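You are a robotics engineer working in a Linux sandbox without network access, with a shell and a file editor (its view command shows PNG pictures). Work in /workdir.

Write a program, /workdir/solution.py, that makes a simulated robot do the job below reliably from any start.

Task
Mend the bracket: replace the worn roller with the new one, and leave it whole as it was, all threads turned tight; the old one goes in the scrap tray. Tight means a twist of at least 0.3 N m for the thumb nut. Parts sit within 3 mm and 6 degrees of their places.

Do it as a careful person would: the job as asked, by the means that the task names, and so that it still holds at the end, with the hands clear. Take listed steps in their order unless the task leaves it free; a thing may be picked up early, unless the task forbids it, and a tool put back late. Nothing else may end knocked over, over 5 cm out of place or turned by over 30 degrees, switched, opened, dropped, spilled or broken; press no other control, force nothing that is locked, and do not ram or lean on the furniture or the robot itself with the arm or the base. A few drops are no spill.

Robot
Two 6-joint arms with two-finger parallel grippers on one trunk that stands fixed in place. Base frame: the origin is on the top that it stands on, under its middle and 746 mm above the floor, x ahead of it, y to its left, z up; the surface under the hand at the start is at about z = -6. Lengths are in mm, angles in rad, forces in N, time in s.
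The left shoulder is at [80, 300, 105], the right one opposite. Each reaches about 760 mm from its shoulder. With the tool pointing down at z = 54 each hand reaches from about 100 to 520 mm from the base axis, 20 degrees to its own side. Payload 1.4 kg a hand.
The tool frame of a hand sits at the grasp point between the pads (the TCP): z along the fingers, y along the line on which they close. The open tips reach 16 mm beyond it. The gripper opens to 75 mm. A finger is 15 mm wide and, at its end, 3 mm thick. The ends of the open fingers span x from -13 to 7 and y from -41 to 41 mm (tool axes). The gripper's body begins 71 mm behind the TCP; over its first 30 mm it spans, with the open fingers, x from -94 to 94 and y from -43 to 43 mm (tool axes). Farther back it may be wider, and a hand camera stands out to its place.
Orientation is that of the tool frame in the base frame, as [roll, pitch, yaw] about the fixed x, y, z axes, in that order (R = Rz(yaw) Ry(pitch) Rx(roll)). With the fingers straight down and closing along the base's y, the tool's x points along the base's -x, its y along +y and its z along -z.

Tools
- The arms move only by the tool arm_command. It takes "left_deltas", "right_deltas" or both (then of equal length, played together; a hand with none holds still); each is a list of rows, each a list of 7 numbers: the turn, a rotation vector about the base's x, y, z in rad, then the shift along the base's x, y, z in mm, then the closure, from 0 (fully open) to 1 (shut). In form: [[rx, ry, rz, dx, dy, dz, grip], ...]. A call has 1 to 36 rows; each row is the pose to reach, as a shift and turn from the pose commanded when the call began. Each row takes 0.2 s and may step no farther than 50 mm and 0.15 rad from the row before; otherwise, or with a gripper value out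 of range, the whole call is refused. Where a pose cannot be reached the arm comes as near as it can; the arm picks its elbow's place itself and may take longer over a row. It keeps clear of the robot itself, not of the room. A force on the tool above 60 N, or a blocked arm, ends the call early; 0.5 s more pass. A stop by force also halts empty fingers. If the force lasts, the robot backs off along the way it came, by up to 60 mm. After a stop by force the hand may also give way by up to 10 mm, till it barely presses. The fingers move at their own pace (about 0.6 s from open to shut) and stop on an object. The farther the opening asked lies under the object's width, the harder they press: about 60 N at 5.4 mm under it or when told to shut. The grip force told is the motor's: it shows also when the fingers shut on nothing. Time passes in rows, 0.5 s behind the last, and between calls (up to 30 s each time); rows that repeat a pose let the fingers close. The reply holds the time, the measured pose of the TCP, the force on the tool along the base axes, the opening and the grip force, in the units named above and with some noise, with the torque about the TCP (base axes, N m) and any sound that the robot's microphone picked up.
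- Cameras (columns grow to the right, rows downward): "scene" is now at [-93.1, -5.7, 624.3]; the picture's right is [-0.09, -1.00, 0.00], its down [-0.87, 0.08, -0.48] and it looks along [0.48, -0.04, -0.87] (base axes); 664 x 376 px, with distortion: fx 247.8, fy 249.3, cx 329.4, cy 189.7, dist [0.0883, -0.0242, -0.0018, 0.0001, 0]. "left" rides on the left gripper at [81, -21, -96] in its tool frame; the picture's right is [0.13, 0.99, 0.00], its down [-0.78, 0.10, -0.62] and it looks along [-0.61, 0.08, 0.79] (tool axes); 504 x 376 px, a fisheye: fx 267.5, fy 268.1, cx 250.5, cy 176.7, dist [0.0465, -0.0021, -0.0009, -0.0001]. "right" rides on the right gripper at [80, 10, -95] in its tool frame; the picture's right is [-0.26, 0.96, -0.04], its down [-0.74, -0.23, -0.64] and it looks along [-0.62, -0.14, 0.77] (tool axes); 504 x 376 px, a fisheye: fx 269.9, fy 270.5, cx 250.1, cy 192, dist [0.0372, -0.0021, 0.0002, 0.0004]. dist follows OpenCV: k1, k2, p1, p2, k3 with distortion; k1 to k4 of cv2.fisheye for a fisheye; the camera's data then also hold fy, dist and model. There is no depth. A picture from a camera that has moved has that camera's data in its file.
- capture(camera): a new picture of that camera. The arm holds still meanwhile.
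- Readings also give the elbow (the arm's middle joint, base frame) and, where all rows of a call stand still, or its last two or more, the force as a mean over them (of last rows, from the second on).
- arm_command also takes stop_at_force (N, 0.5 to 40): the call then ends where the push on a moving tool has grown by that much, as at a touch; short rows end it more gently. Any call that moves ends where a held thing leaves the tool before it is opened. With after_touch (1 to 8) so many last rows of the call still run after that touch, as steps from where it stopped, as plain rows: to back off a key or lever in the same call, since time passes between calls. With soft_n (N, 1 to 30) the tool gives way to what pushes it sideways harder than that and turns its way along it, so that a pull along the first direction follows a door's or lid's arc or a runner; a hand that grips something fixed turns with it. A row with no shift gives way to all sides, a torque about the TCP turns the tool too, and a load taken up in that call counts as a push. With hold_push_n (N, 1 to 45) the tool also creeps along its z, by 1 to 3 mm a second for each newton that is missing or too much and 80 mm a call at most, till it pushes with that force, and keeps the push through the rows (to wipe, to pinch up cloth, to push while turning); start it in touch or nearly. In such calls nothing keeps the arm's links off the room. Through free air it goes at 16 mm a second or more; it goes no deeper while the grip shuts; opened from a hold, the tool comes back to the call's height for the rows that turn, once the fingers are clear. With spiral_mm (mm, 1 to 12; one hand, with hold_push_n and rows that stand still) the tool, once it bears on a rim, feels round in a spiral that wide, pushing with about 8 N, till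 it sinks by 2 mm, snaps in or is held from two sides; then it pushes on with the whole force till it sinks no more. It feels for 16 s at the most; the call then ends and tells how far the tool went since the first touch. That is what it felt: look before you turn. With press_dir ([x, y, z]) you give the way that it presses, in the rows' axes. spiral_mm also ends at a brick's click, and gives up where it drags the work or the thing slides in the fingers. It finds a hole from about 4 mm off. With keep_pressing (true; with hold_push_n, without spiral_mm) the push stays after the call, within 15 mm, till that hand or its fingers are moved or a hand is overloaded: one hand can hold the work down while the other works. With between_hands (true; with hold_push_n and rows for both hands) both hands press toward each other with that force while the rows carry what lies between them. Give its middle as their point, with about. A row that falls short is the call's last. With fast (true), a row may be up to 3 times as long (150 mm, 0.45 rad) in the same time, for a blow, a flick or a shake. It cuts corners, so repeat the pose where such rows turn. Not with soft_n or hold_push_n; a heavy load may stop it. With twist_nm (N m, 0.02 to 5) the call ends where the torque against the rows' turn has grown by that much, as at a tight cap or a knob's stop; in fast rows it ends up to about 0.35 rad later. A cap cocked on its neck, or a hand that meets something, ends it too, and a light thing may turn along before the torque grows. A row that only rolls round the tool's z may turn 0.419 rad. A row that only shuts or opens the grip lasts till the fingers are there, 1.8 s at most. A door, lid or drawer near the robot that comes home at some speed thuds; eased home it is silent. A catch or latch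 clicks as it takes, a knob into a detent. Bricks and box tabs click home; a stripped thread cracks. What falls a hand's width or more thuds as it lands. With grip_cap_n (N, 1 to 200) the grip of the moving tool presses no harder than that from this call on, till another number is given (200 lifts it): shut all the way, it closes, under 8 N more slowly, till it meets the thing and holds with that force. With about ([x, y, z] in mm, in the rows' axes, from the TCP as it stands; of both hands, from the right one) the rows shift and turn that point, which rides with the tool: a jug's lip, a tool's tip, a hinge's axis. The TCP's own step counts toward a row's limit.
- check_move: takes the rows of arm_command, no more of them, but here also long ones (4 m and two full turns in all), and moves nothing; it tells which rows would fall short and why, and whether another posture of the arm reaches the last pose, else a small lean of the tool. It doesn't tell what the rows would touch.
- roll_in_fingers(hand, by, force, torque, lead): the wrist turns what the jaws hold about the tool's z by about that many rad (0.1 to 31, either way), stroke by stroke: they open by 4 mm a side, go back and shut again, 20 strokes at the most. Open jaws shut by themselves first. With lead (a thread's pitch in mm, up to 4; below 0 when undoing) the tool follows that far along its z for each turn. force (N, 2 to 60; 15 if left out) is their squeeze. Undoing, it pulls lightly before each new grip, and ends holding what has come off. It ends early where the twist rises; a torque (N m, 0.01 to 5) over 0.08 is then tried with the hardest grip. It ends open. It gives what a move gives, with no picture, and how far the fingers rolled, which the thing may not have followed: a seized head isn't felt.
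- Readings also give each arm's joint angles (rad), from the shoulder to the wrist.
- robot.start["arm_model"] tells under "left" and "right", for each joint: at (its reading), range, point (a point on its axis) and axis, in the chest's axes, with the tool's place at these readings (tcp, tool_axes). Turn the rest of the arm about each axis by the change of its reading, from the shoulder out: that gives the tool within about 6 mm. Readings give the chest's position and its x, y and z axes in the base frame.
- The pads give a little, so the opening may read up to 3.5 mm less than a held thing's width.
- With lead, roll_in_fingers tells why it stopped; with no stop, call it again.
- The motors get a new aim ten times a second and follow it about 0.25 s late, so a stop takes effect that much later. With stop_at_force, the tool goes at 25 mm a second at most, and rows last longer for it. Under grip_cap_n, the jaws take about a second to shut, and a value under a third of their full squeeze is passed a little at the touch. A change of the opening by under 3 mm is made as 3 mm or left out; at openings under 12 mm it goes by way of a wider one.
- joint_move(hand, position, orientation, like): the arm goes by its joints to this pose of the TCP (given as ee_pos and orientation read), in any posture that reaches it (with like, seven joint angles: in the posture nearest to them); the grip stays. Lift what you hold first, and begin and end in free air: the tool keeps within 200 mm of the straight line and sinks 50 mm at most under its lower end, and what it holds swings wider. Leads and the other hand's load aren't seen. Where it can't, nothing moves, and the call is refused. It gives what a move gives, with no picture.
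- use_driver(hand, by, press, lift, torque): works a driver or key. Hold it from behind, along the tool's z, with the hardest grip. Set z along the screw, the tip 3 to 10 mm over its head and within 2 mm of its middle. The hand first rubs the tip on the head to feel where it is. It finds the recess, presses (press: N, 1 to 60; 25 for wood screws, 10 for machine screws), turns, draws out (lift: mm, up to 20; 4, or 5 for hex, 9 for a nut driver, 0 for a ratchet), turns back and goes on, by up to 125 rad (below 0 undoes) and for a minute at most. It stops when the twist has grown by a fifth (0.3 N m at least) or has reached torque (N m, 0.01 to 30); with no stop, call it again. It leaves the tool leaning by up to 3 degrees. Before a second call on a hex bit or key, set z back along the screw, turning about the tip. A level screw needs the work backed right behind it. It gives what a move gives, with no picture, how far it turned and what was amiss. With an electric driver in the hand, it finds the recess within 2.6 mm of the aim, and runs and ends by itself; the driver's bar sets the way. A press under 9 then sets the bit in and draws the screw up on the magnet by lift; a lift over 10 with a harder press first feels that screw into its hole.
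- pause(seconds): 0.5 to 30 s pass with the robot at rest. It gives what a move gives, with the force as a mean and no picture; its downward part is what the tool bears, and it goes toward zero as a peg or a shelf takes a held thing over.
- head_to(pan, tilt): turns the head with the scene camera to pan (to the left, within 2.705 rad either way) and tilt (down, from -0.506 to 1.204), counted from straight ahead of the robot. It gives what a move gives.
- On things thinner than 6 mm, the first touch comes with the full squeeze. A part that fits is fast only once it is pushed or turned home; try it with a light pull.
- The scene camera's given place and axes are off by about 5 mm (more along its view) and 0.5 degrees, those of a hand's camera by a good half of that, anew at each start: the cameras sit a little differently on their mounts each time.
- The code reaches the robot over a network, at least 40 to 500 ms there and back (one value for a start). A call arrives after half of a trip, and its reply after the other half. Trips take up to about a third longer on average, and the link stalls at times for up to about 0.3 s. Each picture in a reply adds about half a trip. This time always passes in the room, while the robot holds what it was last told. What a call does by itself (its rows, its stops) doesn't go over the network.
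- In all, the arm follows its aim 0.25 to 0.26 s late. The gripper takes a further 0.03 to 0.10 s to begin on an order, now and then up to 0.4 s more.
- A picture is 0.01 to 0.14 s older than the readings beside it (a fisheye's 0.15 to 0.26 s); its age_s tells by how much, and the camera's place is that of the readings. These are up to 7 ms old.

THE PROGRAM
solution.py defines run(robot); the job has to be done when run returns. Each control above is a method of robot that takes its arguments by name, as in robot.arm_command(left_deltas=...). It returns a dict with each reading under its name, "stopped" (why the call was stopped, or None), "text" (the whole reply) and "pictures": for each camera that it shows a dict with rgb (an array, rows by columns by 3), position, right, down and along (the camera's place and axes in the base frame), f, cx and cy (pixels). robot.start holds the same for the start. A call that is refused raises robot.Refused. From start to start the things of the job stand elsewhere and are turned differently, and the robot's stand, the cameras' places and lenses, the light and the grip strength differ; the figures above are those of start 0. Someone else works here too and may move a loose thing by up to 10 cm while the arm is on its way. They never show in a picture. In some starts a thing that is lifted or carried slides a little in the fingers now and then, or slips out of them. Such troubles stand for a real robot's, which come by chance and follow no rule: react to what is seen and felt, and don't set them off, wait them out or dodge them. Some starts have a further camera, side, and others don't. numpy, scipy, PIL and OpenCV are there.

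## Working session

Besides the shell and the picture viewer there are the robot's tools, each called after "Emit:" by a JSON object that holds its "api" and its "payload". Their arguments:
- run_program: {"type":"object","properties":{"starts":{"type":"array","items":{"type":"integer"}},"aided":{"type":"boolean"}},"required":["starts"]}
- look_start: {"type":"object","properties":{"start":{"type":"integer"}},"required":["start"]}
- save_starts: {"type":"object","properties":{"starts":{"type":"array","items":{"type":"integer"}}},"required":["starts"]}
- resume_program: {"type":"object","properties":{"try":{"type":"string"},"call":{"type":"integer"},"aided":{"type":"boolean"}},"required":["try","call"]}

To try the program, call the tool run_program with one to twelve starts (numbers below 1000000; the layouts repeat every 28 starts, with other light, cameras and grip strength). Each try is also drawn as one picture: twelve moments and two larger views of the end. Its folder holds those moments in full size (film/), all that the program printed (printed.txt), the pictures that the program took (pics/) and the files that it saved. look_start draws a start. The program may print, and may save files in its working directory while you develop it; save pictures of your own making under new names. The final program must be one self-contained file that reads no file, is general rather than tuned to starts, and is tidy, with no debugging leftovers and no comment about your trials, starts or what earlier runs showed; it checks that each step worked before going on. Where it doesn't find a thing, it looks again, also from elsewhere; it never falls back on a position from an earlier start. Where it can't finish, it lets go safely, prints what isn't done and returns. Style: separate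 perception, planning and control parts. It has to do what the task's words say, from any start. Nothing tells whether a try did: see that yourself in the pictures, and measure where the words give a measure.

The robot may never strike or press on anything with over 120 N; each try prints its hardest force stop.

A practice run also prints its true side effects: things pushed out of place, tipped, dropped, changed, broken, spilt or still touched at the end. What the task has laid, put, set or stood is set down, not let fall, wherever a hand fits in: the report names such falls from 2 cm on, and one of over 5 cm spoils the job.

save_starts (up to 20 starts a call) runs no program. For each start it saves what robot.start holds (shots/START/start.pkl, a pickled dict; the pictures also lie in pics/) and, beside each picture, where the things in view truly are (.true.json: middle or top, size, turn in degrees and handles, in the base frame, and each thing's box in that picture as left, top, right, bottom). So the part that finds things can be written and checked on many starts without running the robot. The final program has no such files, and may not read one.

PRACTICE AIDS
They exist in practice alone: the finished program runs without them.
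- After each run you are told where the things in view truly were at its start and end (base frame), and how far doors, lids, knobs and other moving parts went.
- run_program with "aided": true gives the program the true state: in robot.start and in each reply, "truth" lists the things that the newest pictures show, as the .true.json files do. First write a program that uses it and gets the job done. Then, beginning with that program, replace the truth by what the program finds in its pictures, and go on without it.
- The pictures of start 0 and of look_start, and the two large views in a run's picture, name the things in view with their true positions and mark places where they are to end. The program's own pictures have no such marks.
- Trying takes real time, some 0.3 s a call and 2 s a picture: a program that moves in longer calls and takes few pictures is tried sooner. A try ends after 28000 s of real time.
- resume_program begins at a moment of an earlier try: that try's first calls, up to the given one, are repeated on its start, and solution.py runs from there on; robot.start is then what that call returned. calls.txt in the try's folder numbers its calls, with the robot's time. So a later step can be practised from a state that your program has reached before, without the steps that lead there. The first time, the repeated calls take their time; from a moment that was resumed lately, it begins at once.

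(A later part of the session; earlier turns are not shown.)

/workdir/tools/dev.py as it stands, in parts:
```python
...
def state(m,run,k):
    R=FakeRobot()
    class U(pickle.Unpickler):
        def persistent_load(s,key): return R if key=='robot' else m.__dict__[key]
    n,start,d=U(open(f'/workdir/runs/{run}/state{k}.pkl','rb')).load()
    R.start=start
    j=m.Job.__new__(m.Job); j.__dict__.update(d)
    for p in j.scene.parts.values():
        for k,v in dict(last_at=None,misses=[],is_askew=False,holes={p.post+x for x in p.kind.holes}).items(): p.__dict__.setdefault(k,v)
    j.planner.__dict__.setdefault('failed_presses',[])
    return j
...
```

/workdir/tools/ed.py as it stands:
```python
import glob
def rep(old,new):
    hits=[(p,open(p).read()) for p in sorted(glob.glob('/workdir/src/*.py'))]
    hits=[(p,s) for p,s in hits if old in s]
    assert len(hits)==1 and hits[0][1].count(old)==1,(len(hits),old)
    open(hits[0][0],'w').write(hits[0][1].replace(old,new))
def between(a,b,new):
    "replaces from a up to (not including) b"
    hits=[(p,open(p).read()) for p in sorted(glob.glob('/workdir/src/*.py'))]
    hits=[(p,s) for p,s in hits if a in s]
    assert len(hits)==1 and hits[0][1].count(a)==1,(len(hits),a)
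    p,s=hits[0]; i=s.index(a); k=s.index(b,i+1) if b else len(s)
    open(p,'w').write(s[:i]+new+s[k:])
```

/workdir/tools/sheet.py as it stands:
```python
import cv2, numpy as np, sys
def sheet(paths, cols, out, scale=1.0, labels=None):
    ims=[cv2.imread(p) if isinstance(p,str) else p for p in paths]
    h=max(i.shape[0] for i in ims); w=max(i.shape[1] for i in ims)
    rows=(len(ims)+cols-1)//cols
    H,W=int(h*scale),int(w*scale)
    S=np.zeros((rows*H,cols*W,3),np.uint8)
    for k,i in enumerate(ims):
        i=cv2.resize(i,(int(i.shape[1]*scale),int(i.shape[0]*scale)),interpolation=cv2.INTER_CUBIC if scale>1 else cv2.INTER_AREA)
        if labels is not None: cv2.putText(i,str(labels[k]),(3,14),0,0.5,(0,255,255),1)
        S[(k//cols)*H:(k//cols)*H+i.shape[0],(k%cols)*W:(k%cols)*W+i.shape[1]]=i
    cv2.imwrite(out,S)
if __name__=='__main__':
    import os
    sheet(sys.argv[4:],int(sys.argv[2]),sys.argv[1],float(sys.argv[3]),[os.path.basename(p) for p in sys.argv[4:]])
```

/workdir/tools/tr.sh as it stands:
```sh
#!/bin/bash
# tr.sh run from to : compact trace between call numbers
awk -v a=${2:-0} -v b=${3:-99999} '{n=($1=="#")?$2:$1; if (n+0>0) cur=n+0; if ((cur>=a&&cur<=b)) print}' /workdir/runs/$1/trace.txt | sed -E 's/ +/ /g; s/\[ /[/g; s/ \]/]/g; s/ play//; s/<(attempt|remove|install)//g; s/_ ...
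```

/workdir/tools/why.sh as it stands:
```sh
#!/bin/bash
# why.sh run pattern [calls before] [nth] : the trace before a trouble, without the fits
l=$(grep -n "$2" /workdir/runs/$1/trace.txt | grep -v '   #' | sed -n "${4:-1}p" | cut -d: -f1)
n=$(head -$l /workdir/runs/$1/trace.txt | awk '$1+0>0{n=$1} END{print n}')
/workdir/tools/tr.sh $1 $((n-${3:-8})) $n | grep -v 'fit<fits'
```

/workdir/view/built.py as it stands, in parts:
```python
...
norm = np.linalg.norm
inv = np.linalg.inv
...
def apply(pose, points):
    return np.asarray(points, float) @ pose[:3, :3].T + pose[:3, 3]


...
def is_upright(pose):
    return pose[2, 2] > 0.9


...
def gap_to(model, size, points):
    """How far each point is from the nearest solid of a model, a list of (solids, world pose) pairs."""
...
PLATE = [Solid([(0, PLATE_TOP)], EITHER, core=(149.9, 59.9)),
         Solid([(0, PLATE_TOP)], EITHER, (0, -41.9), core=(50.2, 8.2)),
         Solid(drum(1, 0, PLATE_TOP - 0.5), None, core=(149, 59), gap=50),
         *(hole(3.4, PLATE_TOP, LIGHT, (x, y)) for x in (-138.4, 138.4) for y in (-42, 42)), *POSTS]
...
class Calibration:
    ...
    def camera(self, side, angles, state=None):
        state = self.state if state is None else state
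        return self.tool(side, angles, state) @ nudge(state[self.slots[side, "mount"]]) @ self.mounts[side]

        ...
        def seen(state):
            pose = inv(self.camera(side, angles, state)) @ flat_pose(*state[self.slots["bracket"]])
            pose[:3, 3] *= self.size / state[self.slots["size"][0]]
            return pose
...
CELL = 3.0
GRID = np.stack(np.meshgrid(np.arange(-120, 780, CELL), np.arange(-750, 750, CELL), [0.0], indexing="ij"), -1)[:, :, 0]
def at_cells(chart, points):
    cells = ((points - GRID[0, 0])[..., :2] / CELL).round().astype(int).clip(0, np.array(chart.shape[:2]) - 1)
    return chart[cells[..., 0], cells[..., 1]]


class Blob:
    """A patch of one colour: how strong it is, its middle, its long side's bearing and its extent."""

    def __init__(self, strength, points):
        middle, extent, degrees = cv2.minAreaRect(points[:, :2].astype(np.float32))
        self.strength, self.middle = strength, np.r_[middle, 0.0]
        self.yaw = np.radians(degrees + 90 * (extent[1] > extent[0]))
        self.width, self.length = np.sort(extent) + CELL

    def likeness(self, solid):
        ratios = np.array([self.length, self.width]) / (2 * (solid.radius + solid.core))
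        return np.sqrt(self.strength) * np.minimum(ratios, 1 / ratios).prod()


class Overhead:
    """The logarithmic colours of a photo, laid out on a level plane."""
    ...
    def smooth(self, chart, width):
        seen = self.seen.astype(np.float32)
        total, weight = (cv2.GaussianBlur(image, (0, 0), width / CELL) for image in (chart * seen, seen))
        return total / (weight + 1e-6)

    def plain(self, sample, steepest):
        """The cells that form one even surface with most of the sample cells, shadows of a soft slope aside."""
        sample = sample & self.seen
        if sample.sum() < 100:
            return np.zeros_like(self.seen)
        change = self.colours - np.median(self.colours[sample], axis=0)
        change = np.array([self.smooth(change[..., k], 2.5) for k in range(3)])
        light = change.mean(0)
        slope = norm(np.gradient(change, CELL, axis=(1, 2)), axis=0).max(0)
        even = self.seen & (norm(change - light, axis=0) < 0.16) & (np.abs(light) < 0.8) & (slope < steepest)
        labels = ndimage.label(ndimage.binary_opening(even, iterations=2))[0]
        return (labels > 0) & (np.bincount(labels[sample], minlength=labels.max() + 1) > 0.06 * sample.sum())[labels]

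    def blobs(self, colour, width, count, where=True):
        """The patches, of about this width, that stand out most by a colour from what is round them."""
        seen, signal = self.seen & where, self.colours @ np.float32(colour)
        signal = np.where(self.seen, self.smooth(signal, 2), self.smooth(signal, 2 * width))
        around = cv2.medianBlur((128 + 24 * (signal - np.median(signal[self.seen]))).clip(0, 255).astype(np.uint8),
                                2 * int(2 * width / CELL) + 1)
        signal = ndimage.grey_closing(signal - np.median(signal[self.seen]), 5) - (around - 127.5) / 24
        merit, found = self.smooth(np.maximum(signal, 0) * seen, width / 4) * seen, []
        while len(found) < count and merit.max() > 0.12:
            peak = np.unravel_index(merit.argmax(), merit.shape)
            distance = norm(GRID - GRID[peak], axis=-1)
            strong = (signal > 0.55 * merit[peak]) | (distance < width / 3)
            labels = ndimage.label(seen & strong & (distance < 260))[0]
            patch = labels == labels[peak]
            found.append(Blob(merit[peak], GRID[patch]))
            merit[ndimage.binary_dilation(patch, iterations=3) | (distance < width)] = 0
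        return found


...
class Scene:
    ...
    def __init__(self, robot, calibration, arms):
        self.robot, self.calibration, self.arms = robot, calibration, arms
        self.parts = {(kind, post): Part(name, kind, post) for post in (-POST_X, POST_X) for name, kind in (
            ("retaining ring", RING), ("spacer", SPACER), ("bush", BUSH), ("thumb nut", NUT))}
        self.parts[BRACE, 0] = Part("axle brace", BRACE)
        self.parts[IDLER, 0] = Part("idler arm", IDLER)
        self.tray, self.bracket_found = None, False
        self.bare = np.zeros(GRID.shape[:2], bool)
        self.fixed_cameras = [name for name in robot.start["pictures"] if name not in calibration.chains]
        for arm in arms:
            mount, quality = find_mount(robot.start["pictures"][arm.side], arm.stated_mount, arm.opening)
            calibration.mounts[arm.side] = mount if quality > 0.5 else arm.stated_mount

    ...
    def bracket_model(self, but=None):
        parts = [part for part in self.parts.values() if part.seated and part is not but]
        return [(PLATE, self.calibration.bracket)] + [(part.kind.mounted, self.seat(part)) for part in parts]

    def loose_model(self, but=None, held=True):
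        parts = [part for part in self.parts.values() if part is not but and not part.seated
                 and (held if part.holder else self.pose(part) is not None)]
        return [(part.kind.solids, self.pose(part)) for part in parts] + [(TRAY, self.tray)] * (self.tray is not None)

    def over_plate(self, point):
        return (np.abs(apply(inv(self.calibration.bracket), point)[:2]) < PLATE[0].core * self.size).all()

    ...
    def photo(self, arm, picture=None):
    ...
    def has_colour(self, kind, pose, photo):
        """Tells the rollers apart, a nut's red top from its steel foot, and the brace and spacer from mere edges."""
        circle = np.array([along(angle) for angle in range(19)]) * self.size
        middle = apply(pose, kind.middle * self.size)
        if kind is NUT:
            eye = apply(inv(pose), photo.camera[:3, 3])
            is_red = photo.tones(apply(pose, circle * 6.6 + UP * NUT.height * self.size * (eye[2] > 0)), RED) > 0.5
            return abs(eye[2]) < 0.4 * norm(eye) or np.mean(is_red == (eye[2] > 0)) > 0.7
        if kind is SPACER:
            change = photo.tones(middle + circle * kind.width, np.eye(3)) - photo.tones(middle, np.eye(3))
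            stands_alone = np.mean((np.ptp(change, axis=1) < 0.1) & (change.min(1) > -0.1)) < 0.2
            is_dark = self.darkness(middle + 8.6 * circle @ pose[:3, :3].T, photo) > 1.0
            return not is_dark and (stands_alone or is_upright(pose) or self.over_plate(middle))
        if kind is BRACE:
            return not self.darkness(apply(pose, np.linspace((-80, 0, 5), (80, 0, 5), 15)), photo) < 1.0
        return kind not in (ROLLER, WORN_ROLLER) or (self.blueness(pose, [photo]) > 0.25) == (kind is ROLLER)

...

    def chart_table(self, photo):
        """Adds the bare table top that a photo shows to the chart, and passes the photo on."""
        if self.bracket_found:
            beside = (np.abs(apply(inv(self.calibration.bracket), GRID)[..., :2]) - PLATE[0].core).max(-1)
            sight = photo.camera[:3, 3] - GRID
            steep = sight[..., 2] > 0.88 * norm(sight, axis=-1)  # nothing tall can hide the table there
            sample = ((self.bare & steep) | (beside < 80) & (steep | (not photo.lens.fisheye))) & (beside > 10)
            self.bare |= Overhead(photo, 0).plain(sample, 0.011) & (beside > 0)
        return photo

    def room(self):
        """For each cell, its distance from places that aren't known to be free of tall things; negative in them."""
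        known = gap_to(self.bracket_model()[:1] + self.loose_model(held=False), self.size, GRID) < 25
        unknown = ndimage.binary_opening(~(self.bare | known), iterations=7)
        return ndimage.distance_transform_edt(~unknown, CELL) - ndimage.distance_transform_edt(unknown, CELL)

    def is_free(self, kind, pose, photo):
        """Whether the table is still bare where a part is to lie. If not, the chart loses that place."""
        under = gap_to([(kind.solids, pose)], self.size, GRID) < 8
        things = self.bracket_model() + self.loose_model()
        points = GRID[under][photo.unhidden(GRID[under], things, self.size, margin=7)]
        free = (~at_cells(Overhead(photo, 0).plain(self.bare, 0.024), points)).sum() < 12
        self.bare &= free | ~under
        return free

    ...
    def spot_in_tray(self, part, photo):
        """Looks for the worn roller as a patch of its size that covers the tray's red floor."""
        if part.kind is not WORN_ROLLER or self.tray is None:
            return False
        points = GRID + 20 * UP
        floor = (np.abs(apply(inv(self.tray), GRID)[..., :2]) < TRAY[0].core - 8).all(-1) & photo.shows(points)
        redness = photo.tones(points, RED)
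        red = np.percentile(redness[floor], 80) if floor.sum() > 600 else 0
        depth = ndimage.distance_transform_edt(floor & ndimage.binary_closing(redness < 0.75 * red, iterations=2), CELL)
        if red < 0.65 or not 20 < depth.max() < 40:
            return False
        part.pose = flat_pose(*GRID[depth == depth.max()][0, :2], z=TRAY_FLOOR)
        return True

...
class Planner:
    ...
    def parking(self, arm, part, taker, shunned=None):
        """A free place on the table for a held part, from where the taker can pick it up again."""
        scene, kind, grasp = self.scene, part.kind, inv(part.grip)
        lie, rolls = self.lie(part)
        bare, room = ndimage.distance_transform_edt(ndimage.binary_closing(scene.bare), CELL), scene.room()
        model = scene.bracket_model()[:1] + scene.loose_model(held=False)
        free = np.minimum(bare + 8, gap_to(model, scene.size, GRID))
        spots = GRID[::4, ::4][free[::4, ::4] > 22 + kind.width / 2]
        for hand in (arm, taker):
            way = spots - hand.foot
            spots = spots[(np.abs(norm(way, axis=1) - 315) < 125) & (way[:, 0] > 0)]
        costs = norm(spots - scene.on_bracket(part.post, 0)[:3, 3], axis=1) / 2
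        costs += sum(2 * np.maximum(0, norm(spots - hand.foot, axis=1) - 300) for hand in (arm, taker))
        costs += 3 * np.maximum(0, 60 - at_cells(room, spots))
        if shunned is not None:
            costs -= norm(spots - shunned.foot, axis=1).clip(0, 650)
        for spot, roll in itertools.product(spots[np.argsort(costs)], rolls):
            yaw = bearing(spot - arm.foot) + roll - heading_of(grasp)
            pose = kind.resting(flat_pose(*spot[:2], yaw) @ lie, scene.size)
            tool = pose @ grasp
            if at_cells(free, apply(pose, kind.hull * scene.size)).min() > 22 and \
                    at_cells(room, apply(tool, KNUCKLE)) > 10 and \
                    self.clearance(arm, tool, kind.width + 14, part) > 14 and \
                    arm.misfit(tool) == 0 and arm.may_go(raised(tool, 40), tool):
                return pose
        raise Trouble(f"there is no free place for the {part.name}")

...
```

View /workdir/view/a.png

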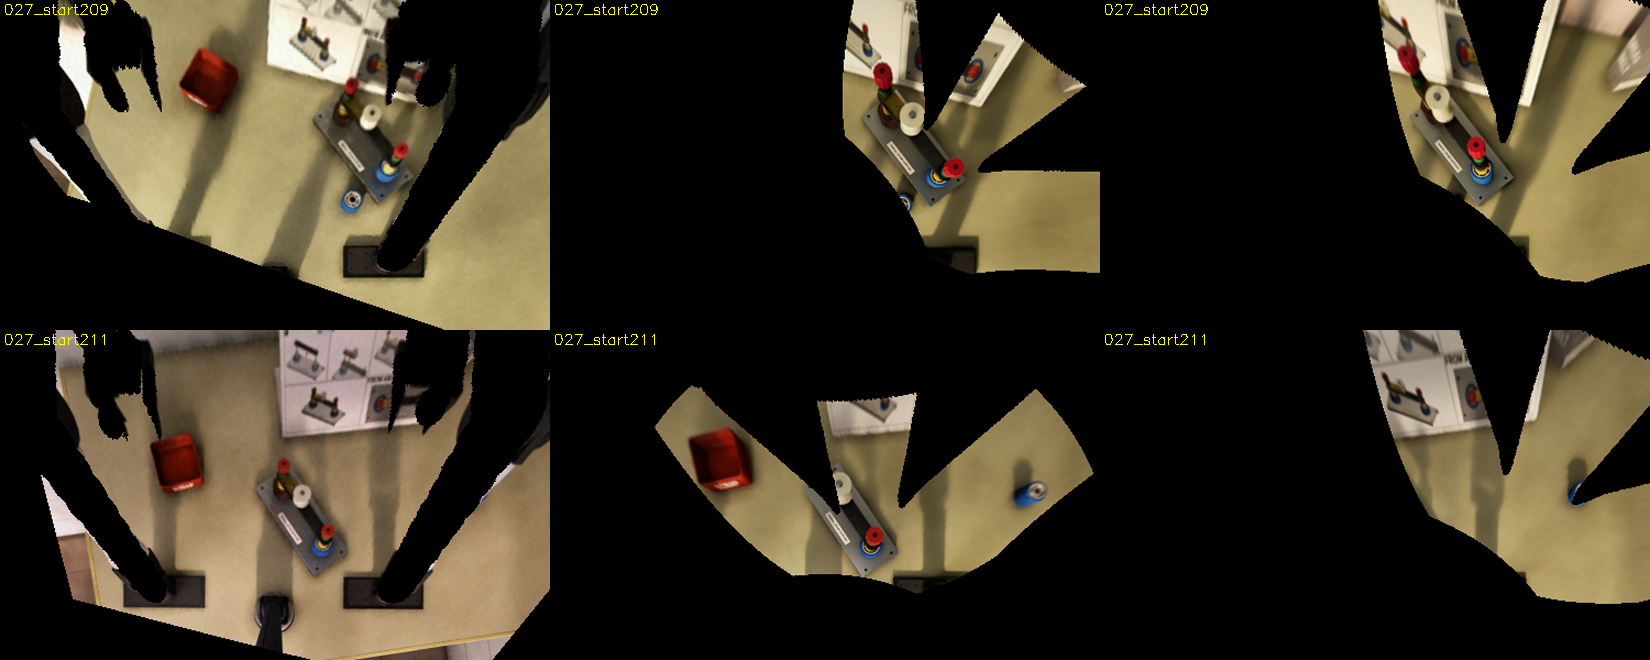

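```bash
cd /workdir && python - <<'E'
import sys; sys.path.insert(0,'tools')
from ed import *
between('''    def plain(self, sample, steepest):''','''    def blobs(''','''    def plain(self, sample, steepest):
        """The cells that form one even surface with most of the sample cells, and those like a shadow on it."""
        sample = sample & self.seen
        if sample.sum() < 100:
            return np.zeros((2, *self.seen.shape), bool)
        change = self.colours - np.median(self.colours[sample], axis=0)
        change = np.array([self.smooth(change[..., k], 2.5) for k in range(3)])
        light = change.mean(0)
        slope = norm(np.gradient(change, CELL, axis=(1, 2)), axis=0).max(0)
        alike = self.seen & (norm(change - light, axis=0) < 0.16) & (np.abs(light) < 0.8)
        labels = ndimage.label(ndimage.binary_opening(alike & (slope < steepest), iterations=2))[0]
        is_sampled = np.bincount(labels[sample], minlength=labels.max() + 1) > 0.06 * sample.sum()
        return (labels > 0) & is_sampled[labels], alike & (light < 0.1)

''')
between('''    def chart_table(self, photo):''','''    def is_free(''','''    def chart_table(self, photo):
        """Adds the bare table top that a photo shows to the chart, and passes the photo on."""
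        if self.bracket_found:
            beside = (np.abs(apply(inv(self.calibration.bracket), GRID)[..., :2]) - PLATE[0].core).max(-1)
            sight = photo.camera[:3, 3] - GRID
            steep = sight[..., 2] > 0.88 * norm(sight, axis=-1)  # nothing tall can hide the table there
            sample = (self.bare | (beside < 80)) & steep if photo.lens.fisheye else (self.bare & steep) | (beside < 80)
            bare, shaded = Overhead(photo, 0).plain(sample & (beside > 10), 0.011)
            self.bare |= bare & (beside > 0)
            self.shaded |= shaded
        return photo

    def room(self):
        """For each cell, its distance from places that aren't known to be free of tall things; negative in them."""
        known = self.bare | (gap_to(self.bracket_model()[:1] + self.loose_model(held=False), self.size, GRID) < 25)
        enclosed = depth_in(depth_in(~known) < 65) > 65
        unknown = ndimage.binary_opening(~(known | (enclosed & self.shaded)), iterations=7)
        return depth_in(~unknown) - depth_in(unknown)

''')
rep("Overhead(photo, 0).plain(self.bare, 0.024), points)","Overhead(photo, 0).plain(self.bare, 0.024)[0], points)")
rep("        self.bare = np.zeros(GRID.shape[:2], bool)\n","        self.bare, self.shaded = np.zeros((2, *GRID.shape[:2]), bool)\n")
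rep('''class Blob:''','''def depth_in(cells):
    """How far each cell lies inside a set of cells."""
    return ndimage.distance_transform_edt(cells, CELL)


class Blob:''')
rep("ndimage.distance_transform_edt(floor & ndimage.binary_closing(redness < 0.75 * red, iterations=2), CELL)","depth_in(floor & ndimage.binary_closing(redness < 0.75 * red, iterations=2))")
rep("ndimage.distance_transform_edt(ndimage.binary_closing(scene.bare), CELL)","depth_in(ndimage.binary_closing(scene.bare))")
rep("(stands_alone or is_upright(pose) or self.over_plate(middle))","(stands_alone or is_upright(pose) or at_cells(self.room(), middle) > 25)")
E
sed -i "s/    j.planner.__dict__.setdefault('failed_presses',\[\])/&; j.scene.__dict__.setdefault('shaded',j.scene.bare\&False)/" tools/dev.py
sed -i 's/    im=np.dstack(.*/    im=np.dstack([sc.bare*200,(sc.room()>0)*120,sc.bare*0]).astype(np.uint8)/' tools/t_chart.py
python tools/unused.py; python tools/t_chart.py 027_start20[69] 027_start21 028_start21[24789] 028_start22[23] 022_start130
```

```text
unused ['_', '__init__', 'run']
2323 lines; long: []
```

View /workdir/view/a.png

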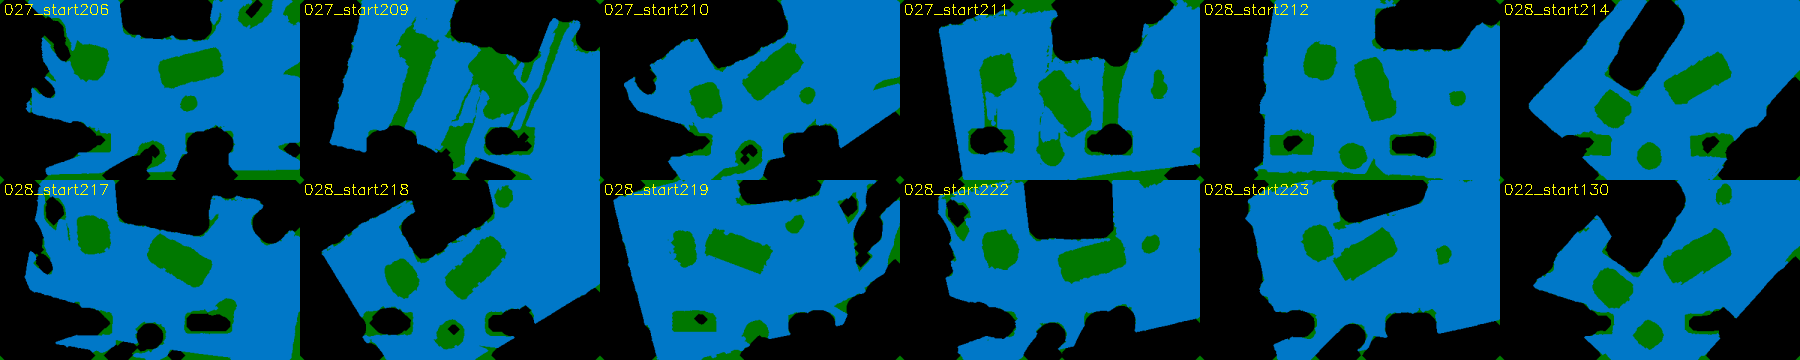

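```bash
cd /workdir && for r in 215 218 221; do echo "--- $r"; grep -n "^==\|^While\|^DROP" runs/028_start$r/trace.txt | cut -c1-110 | uniq -f4 | grep -B4 -m1 "no free"; W=125 tools/why.sh 028_start$r "no free place" 3 | tail -4;  done
```

```text
--- 215
537:== step 10 fit the retaining ring call 512 t 1035.7 size 0.9389 bracket [ 317.21 -124.71  -79.2 ]
551:DROP 10 retaining ring [ 301. -193.  132.]
553:While trying to fit the retaining ring: the retaining ring slipped out of the fingers
648:While trying to fit the retaining ring: the retaining ring doesn't snap on this way up
915:While trying to fit the retaining ring: there is no free place for the retaining ring
While trying to lay down what is held: there is no free place for the retaining ring
While trying to lay down what is held: there is no free place for the retaining ring
== step 12 lay down what is held call 749 t 1448.0 size 0.9383 bracket [317.4 -123.59 -79.32]
== step 13 take the hands clear call 749 t 1448.0 size 0.9383 bracket [317.4 -123.59 -79.32]
--- 218
613:== step 8 scrap the worn roller call 482 t 991.9 size 0.9885 bracket [ 340.43 -128.77  -43.56]
668:== step 9 fit the new roller call 534 t 1080.7 size 0.9885 bracket [ 340.58 -128.95  -43.54]
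738:== step 10 fit the retaining ring call 596 t 1180.6 size 0.9885 bracket [ 341.2  -129.62  -43.68]
822:While trying to fit the retaining ring: the retaining ring doesn't snap on this way up
837:While trying to fit the retaining ring: there is no free place for the retaining ring
While trying to lay down what is held: there is no free place for the retaining ring
While trying to lay down what is held: there is no free place for the retaining ring
== step 12 lay down what is held call 686 t 1319.4 size 0.9886 bracket [341.19 -128.7 -43.67]
== step 13 take the hands clear call 686 t 1319.4 size 0.9886 bracket [341.19 -128.7 -43.67]
--- 221
748:== step 15 fit the bush call 680 t 1046.1 size 0.9546 bracket [ 274.75 -200.08  -78.68]
780:== step 16 fit the thumb nut call 704 t 1075.2 size 0.9545 bracket [ 274.77 -200.34  -78.58]
793:DROP 16 thumb nut [177.  19. 146.]
795:While trying to fit the thumb nut: the thumb nut slipped out of the fingers
830:While trying to fit the thumb nut: there is no free place for the thumb nut
While trying to lay down what is held: there is no free place for the thumb nut
While trying to lay down what is held: there is no free place for the thumb nut
== step 18 lay down what is held call 729 t 1108.3 size 0.9545 bracket [274.77 -200.34 -78.58]
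== step 19 take the hands clear call 729 t 1108.3 size 0.9545 bracket [274.77 -200.34 -78.58]
```

```bash
cd /workdir && wc -l src/*.py && cat tools/build.sh && python tools/unused.py; diff -r /tmp/src_027 src | head -200
```

```text
   109 src/a_geometry.py
   103 src/b_shapes.py
    87 src/c_parts.py
   279 src/d_photo.py
   155 src/e_calib.py
    96 src/f_overhead.py
   367 src/g_scene.py
   297 src/h_plan.py
   245 src/m_arm.py
   584 src/n_job.py
  2322 total
#!/bin/bash
# build.sh [run step [stop]] [extra files via EXTRA]
cd /workdir
{ cat src/*.py; echo; if [ -n "$1" -a "$1" != "-" ]; then echo "RESUME=('$1',$2)"; else echo RESUME=None; fi; echo "STOP=${3:-None}"; cat $EXTRA tools/rec.py; } > solution.py
python -m py_compile solution.py && { [ -n "$1" -a "$1" != "-" ] && grep "== step $2 " runs/$1/trace.txt; true; }
unused ['_', '__init__', 'run']
2323 lines; long: []
diff -r /tmp/src_027/f_overhead.py src/f_overhead.py
13a14,18
> def depth_in(cells):
>     """How far each cell lies inside a set of cells."""
>     return ndimage.distance_transform_edt(cells, CELL)
> 
> 
45c50
<         """The cells that form one even surface with most of the sample cells, shadows of a soft slope aside."""
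---
>         """The cells that form one even surface with most of the sample cells, and those like a shadow on it."""
48c53
<             return np.zeros_like(self.seen)
---
>             return np.zeros((2, *self.seen.shape), bool)
53,55c58,61
<         even = self.seen & (norm(change - light, axis=0) < 0.16) & (np.abs(light) < 0.8) & (slope < steepest)
<         labels = ndimage.label(ndimage.binary_opening(even, iterations=2))[0]
<         return (labels > 0) & (np.bincount(labels[sample], minlength=labels.max() + 1) > 0.06 * sample.sum())[labels]
---
>         alike = self.seen & (norm(change - light, axis=0) < 0.16) & (np.abs(light) < 0.8)
>         labels = ndimage.label(ndimage.binary_opening(alike & (slope < steepest), iterations=2))[0]
>         is_sampled = np.bincount(labels[sample], minlength=labels.max() + 1) > 0.06 * sample.sum()
>         return (labels > 0) & is_sampled[labels], alike & (light < 0.1)
diff -r /tmp/src_027/g_scene.py src/g_scene.py
53c53
<         self.bare = np.zeros(GRID.shape[:2], bool)
---
>         self.bare, self.shaded = np.zeros((2, *GRID.shape[:2]), bool)
154a155,160
>     def darkness(self, points, photo):
>         """How much darker than the bare table some points look."""
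>         table = GRID[self.bare][::20]
>         table = table[photo.shows(table)]
>         return np.median(photo.tones(points, DARK)) - np.median(photo.tones(table, DARK)) if len(table) else np.nan
> 
156c162,164
<         """Tells the rollers from each other, a nut's red top from its steel foot, and the brace from mere edges."""
---
>         """Tells the rollers apart, a nut's red top from its steel foot, and the brace and spacer from mere edges."""
>         circle = np.array([along(angle) for angle in range(19)]) * self.size
>         middle = apply(pose, kind.middle * self.size)
159,160c167
<             face = np.array([along(angle) * 6.6 + UP * NUT.height * (eye[2] > 0) for angle in range(12)])
<             is_red = photo.tones(apply(pose, face * self.size), RED) > 0.5
---
>             is_red = photo.tones(apply(pose, circle * 6.6 + UP * NUT.height * self.size * (eye[2] > 0)), RED) > 0.5
161a169,173
>         if kind is SPACER:
>             change = photo.tones(middle + circle * kind.width, np.eye(3)) - photo.tones(middle, np.eye(3))
>             stands_alone = np.mean((np.ptp(change, axis=1) < 0.1) & (change.min(1) > -0.1)) < 0.2
>             is_dark = self.darkness(middle + 8.6 * circle @ pose[:3, :3].T, photo) > 1.0
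>             return not is_dark and (stands_alone or is_upright(pose) or at_cells(self.room(), middle) > 25)
163,165c175
<             spine, table = apply(pose, np.linspace((-80, 0, 5), (80, 0, 5), 15)), GRID[self.bare][::20]
<             table = table[photo.shows(table)]
<             return len(table) == 0 or np.median(photo.tones(spine, DARK)) > np.median(photo.tones(table, DARK)) + 1.0
---
>             return not self.darkness(apply(pose, np.linspace((-80, 0, 5), (80, 0, 5), 15)), photo) < 1.0
183c193,198
<             self.bare |= Overhead(photo, 0).plain((self.bare | (beside < 80)) & (beside > 10), 0.011) & (beside > 0)
---
>             sight = photo.camera[:3, 3] - GRID
>             steep = sight[..., 2] > 0.88 * norm(sight, axis=-1)  # nothing tall can hide the table there
>             sample = (self.bare | (beside < 80)) & steep if photo.lens.fisheye else (self.bare & steep) | (beside < 80)
>             bare, shaded = Overhead(photo, 0).plain(sample & (beside > 10), 0.011)
>             self.bare |= bare & (beside > 0)
>             self.shaded |= shaded
188,190c203,206
<         known = gap_to(self.bracket_model()[:1] + self.loose_model(held=False), self.size, GRID) < 25
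<         unknown = ndimage.binary_opening(~(self.bare | known), iterations=7)
<         return ndimage.distance_transform_edt(~unknown, CELL) - ndimage.distance_transform_edt(unknown, CELL)
---
>         known = self.bare | (gap_to(self.bracket_model()[:1] + self.loose_model(held=False), self.size, GRID) < 25)
>         enclosed = depth_in(depth_in(~known) < 65) > 65
>         unknown = ndimage.binary_opening(~(known | (enclosed & self.shaded)), iterations=7)
>         return depth_in(~unknown) - depth_in(unknown)
197c213
<         free = (~at_cells(Overhead(photo, 0).plain(self.bare, 0.024), points)).sum() < 12
---
>         free = (~at_cells(Overhead(photo, 0).plain(self.bare, 0.024)[0], points)).sum() < 12
208,213c224,230
<         cues = [(kind.cue, kind.colour, self.room() > -kind.cue.width)]
<         if kind is SPACER:  # against the bright plate only its bore stands out
<             cues.append((kind.solids[-1], DARK, gap_to(supports[:1], self.size, GRID) == 0))
<         blobs = [(blob.likeness(solid), blob) for solid, colour, where in cues
<                  for blob in overhead.blobs(colour, solid.width, 30, where)]
<         for likeness, blob in sorted(blobs, key=score_of, reverse=True):
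---
>         on_table = self.room() > -kind.cue.width
>         cues = [(kind.cue, kind.colour, on_table)]
>         if kind is SPACER:  # against a bright ground only its bore stands out
>             cues.append((kind.solids[-1], DARK, on_table & (gap_to(self.loose_model(but=part), self.size, GRID) > 3)))
>         blobs = (sorted(((blob.likeness(solid), blob) for blob in overhead.blobs(colour, solid.width, 30, where)),
>                         key=score_of, reverse=True) for solid, colour, where in cues)
>         for likeness, blob in itertools.chain.from_iterable(blobs):
222,225c239,247
<         hull = apply(pose, part.kind.hull * self.size)
<         taken = self.bracket_model() + [other for other in others if other[0] is part.kind.solids]
<         return -8 < np.minimum(hull[:, 2], gap_to(others, self.size, hull)).min() < 7 and \
<             gap_to(taken, self.size, apply(pose, part.kind.middle * self.size)) > 0
---
>         kind, size = part.kind, self.size
>         feet, middle = apply(pose, kind.hull * size), apply(pose, kind.middle * size)
>         if kind.is_round:
>             feet = np.array([[*middle[:2], feet[:, 2].min()]])
>             posts = [self.on_bracket(x, z)[:3, 3] for x in (-POST_X, POST_X) for z in np.arange(0, POST_TOP, 4)]
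>             if gap_to([(kind.solids, pose)], size, np.array(posts)).min() < 2:
>                 return False
>         taken = self.bracket_model() + [other for other in others if other[0] is kind.solids]
>         return -8 < np.minimum(feet[:, 2], gap_to(others, size, feet)).min() < 7 and gap_to(taken, size, middle) > 0
273,274c295,296
<             hints, room = list(itertools.islice(self.hints(part, photo), 4)), self.room()
<             for falls, hint in itertools.product(([None], part.kind.falls), hints):
---
>             hints, room = list(self.hints(part, photo))[:25 if part.kind is SPACER else 4], self.room()
>             for falls, hint in [([None], hint) for hint in hints] + [(part.kind.falls, hint) for hint in hints[:4]]:
291c313
<         depth = ndimage.distance_transform_edt(floor & ndimage.binary_closing(redness < 0.75 * red, iterations=2), CELL)
---
>         depth = depth_in(floor & ndimage.binary_closing(redness < 0.75 * red, iterations=2))
diff -r /tmp/src_027/h_plan.py src/h_plan.py
225c225
<         bare, room = ndimage.distance_transform_edt(ndimage.binary_closing(scene.bare), CELL), scene.room()
---
>         bare, room = depth_in(ndimage.binary_closing(scene.bare)), scene.room()
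diff -r /tmp/src_027/n_job.py src/n_job.py
524c524,527
<             if scene.spot_tray(scene.photo(arm)) and norm((scene.tray - pose)[:2, 3]) < 25:
---
>             if not scene.spot_tray(scene.photo(arm)):
>                 self.go_to_rest(arm)
>                 self.locate_tray()
>             elif norm((scene.tray - pose)[:2, 3]) < 25:
528,529d530
<             self.go_to_rest(arm)
<             self.locate_tray()
```

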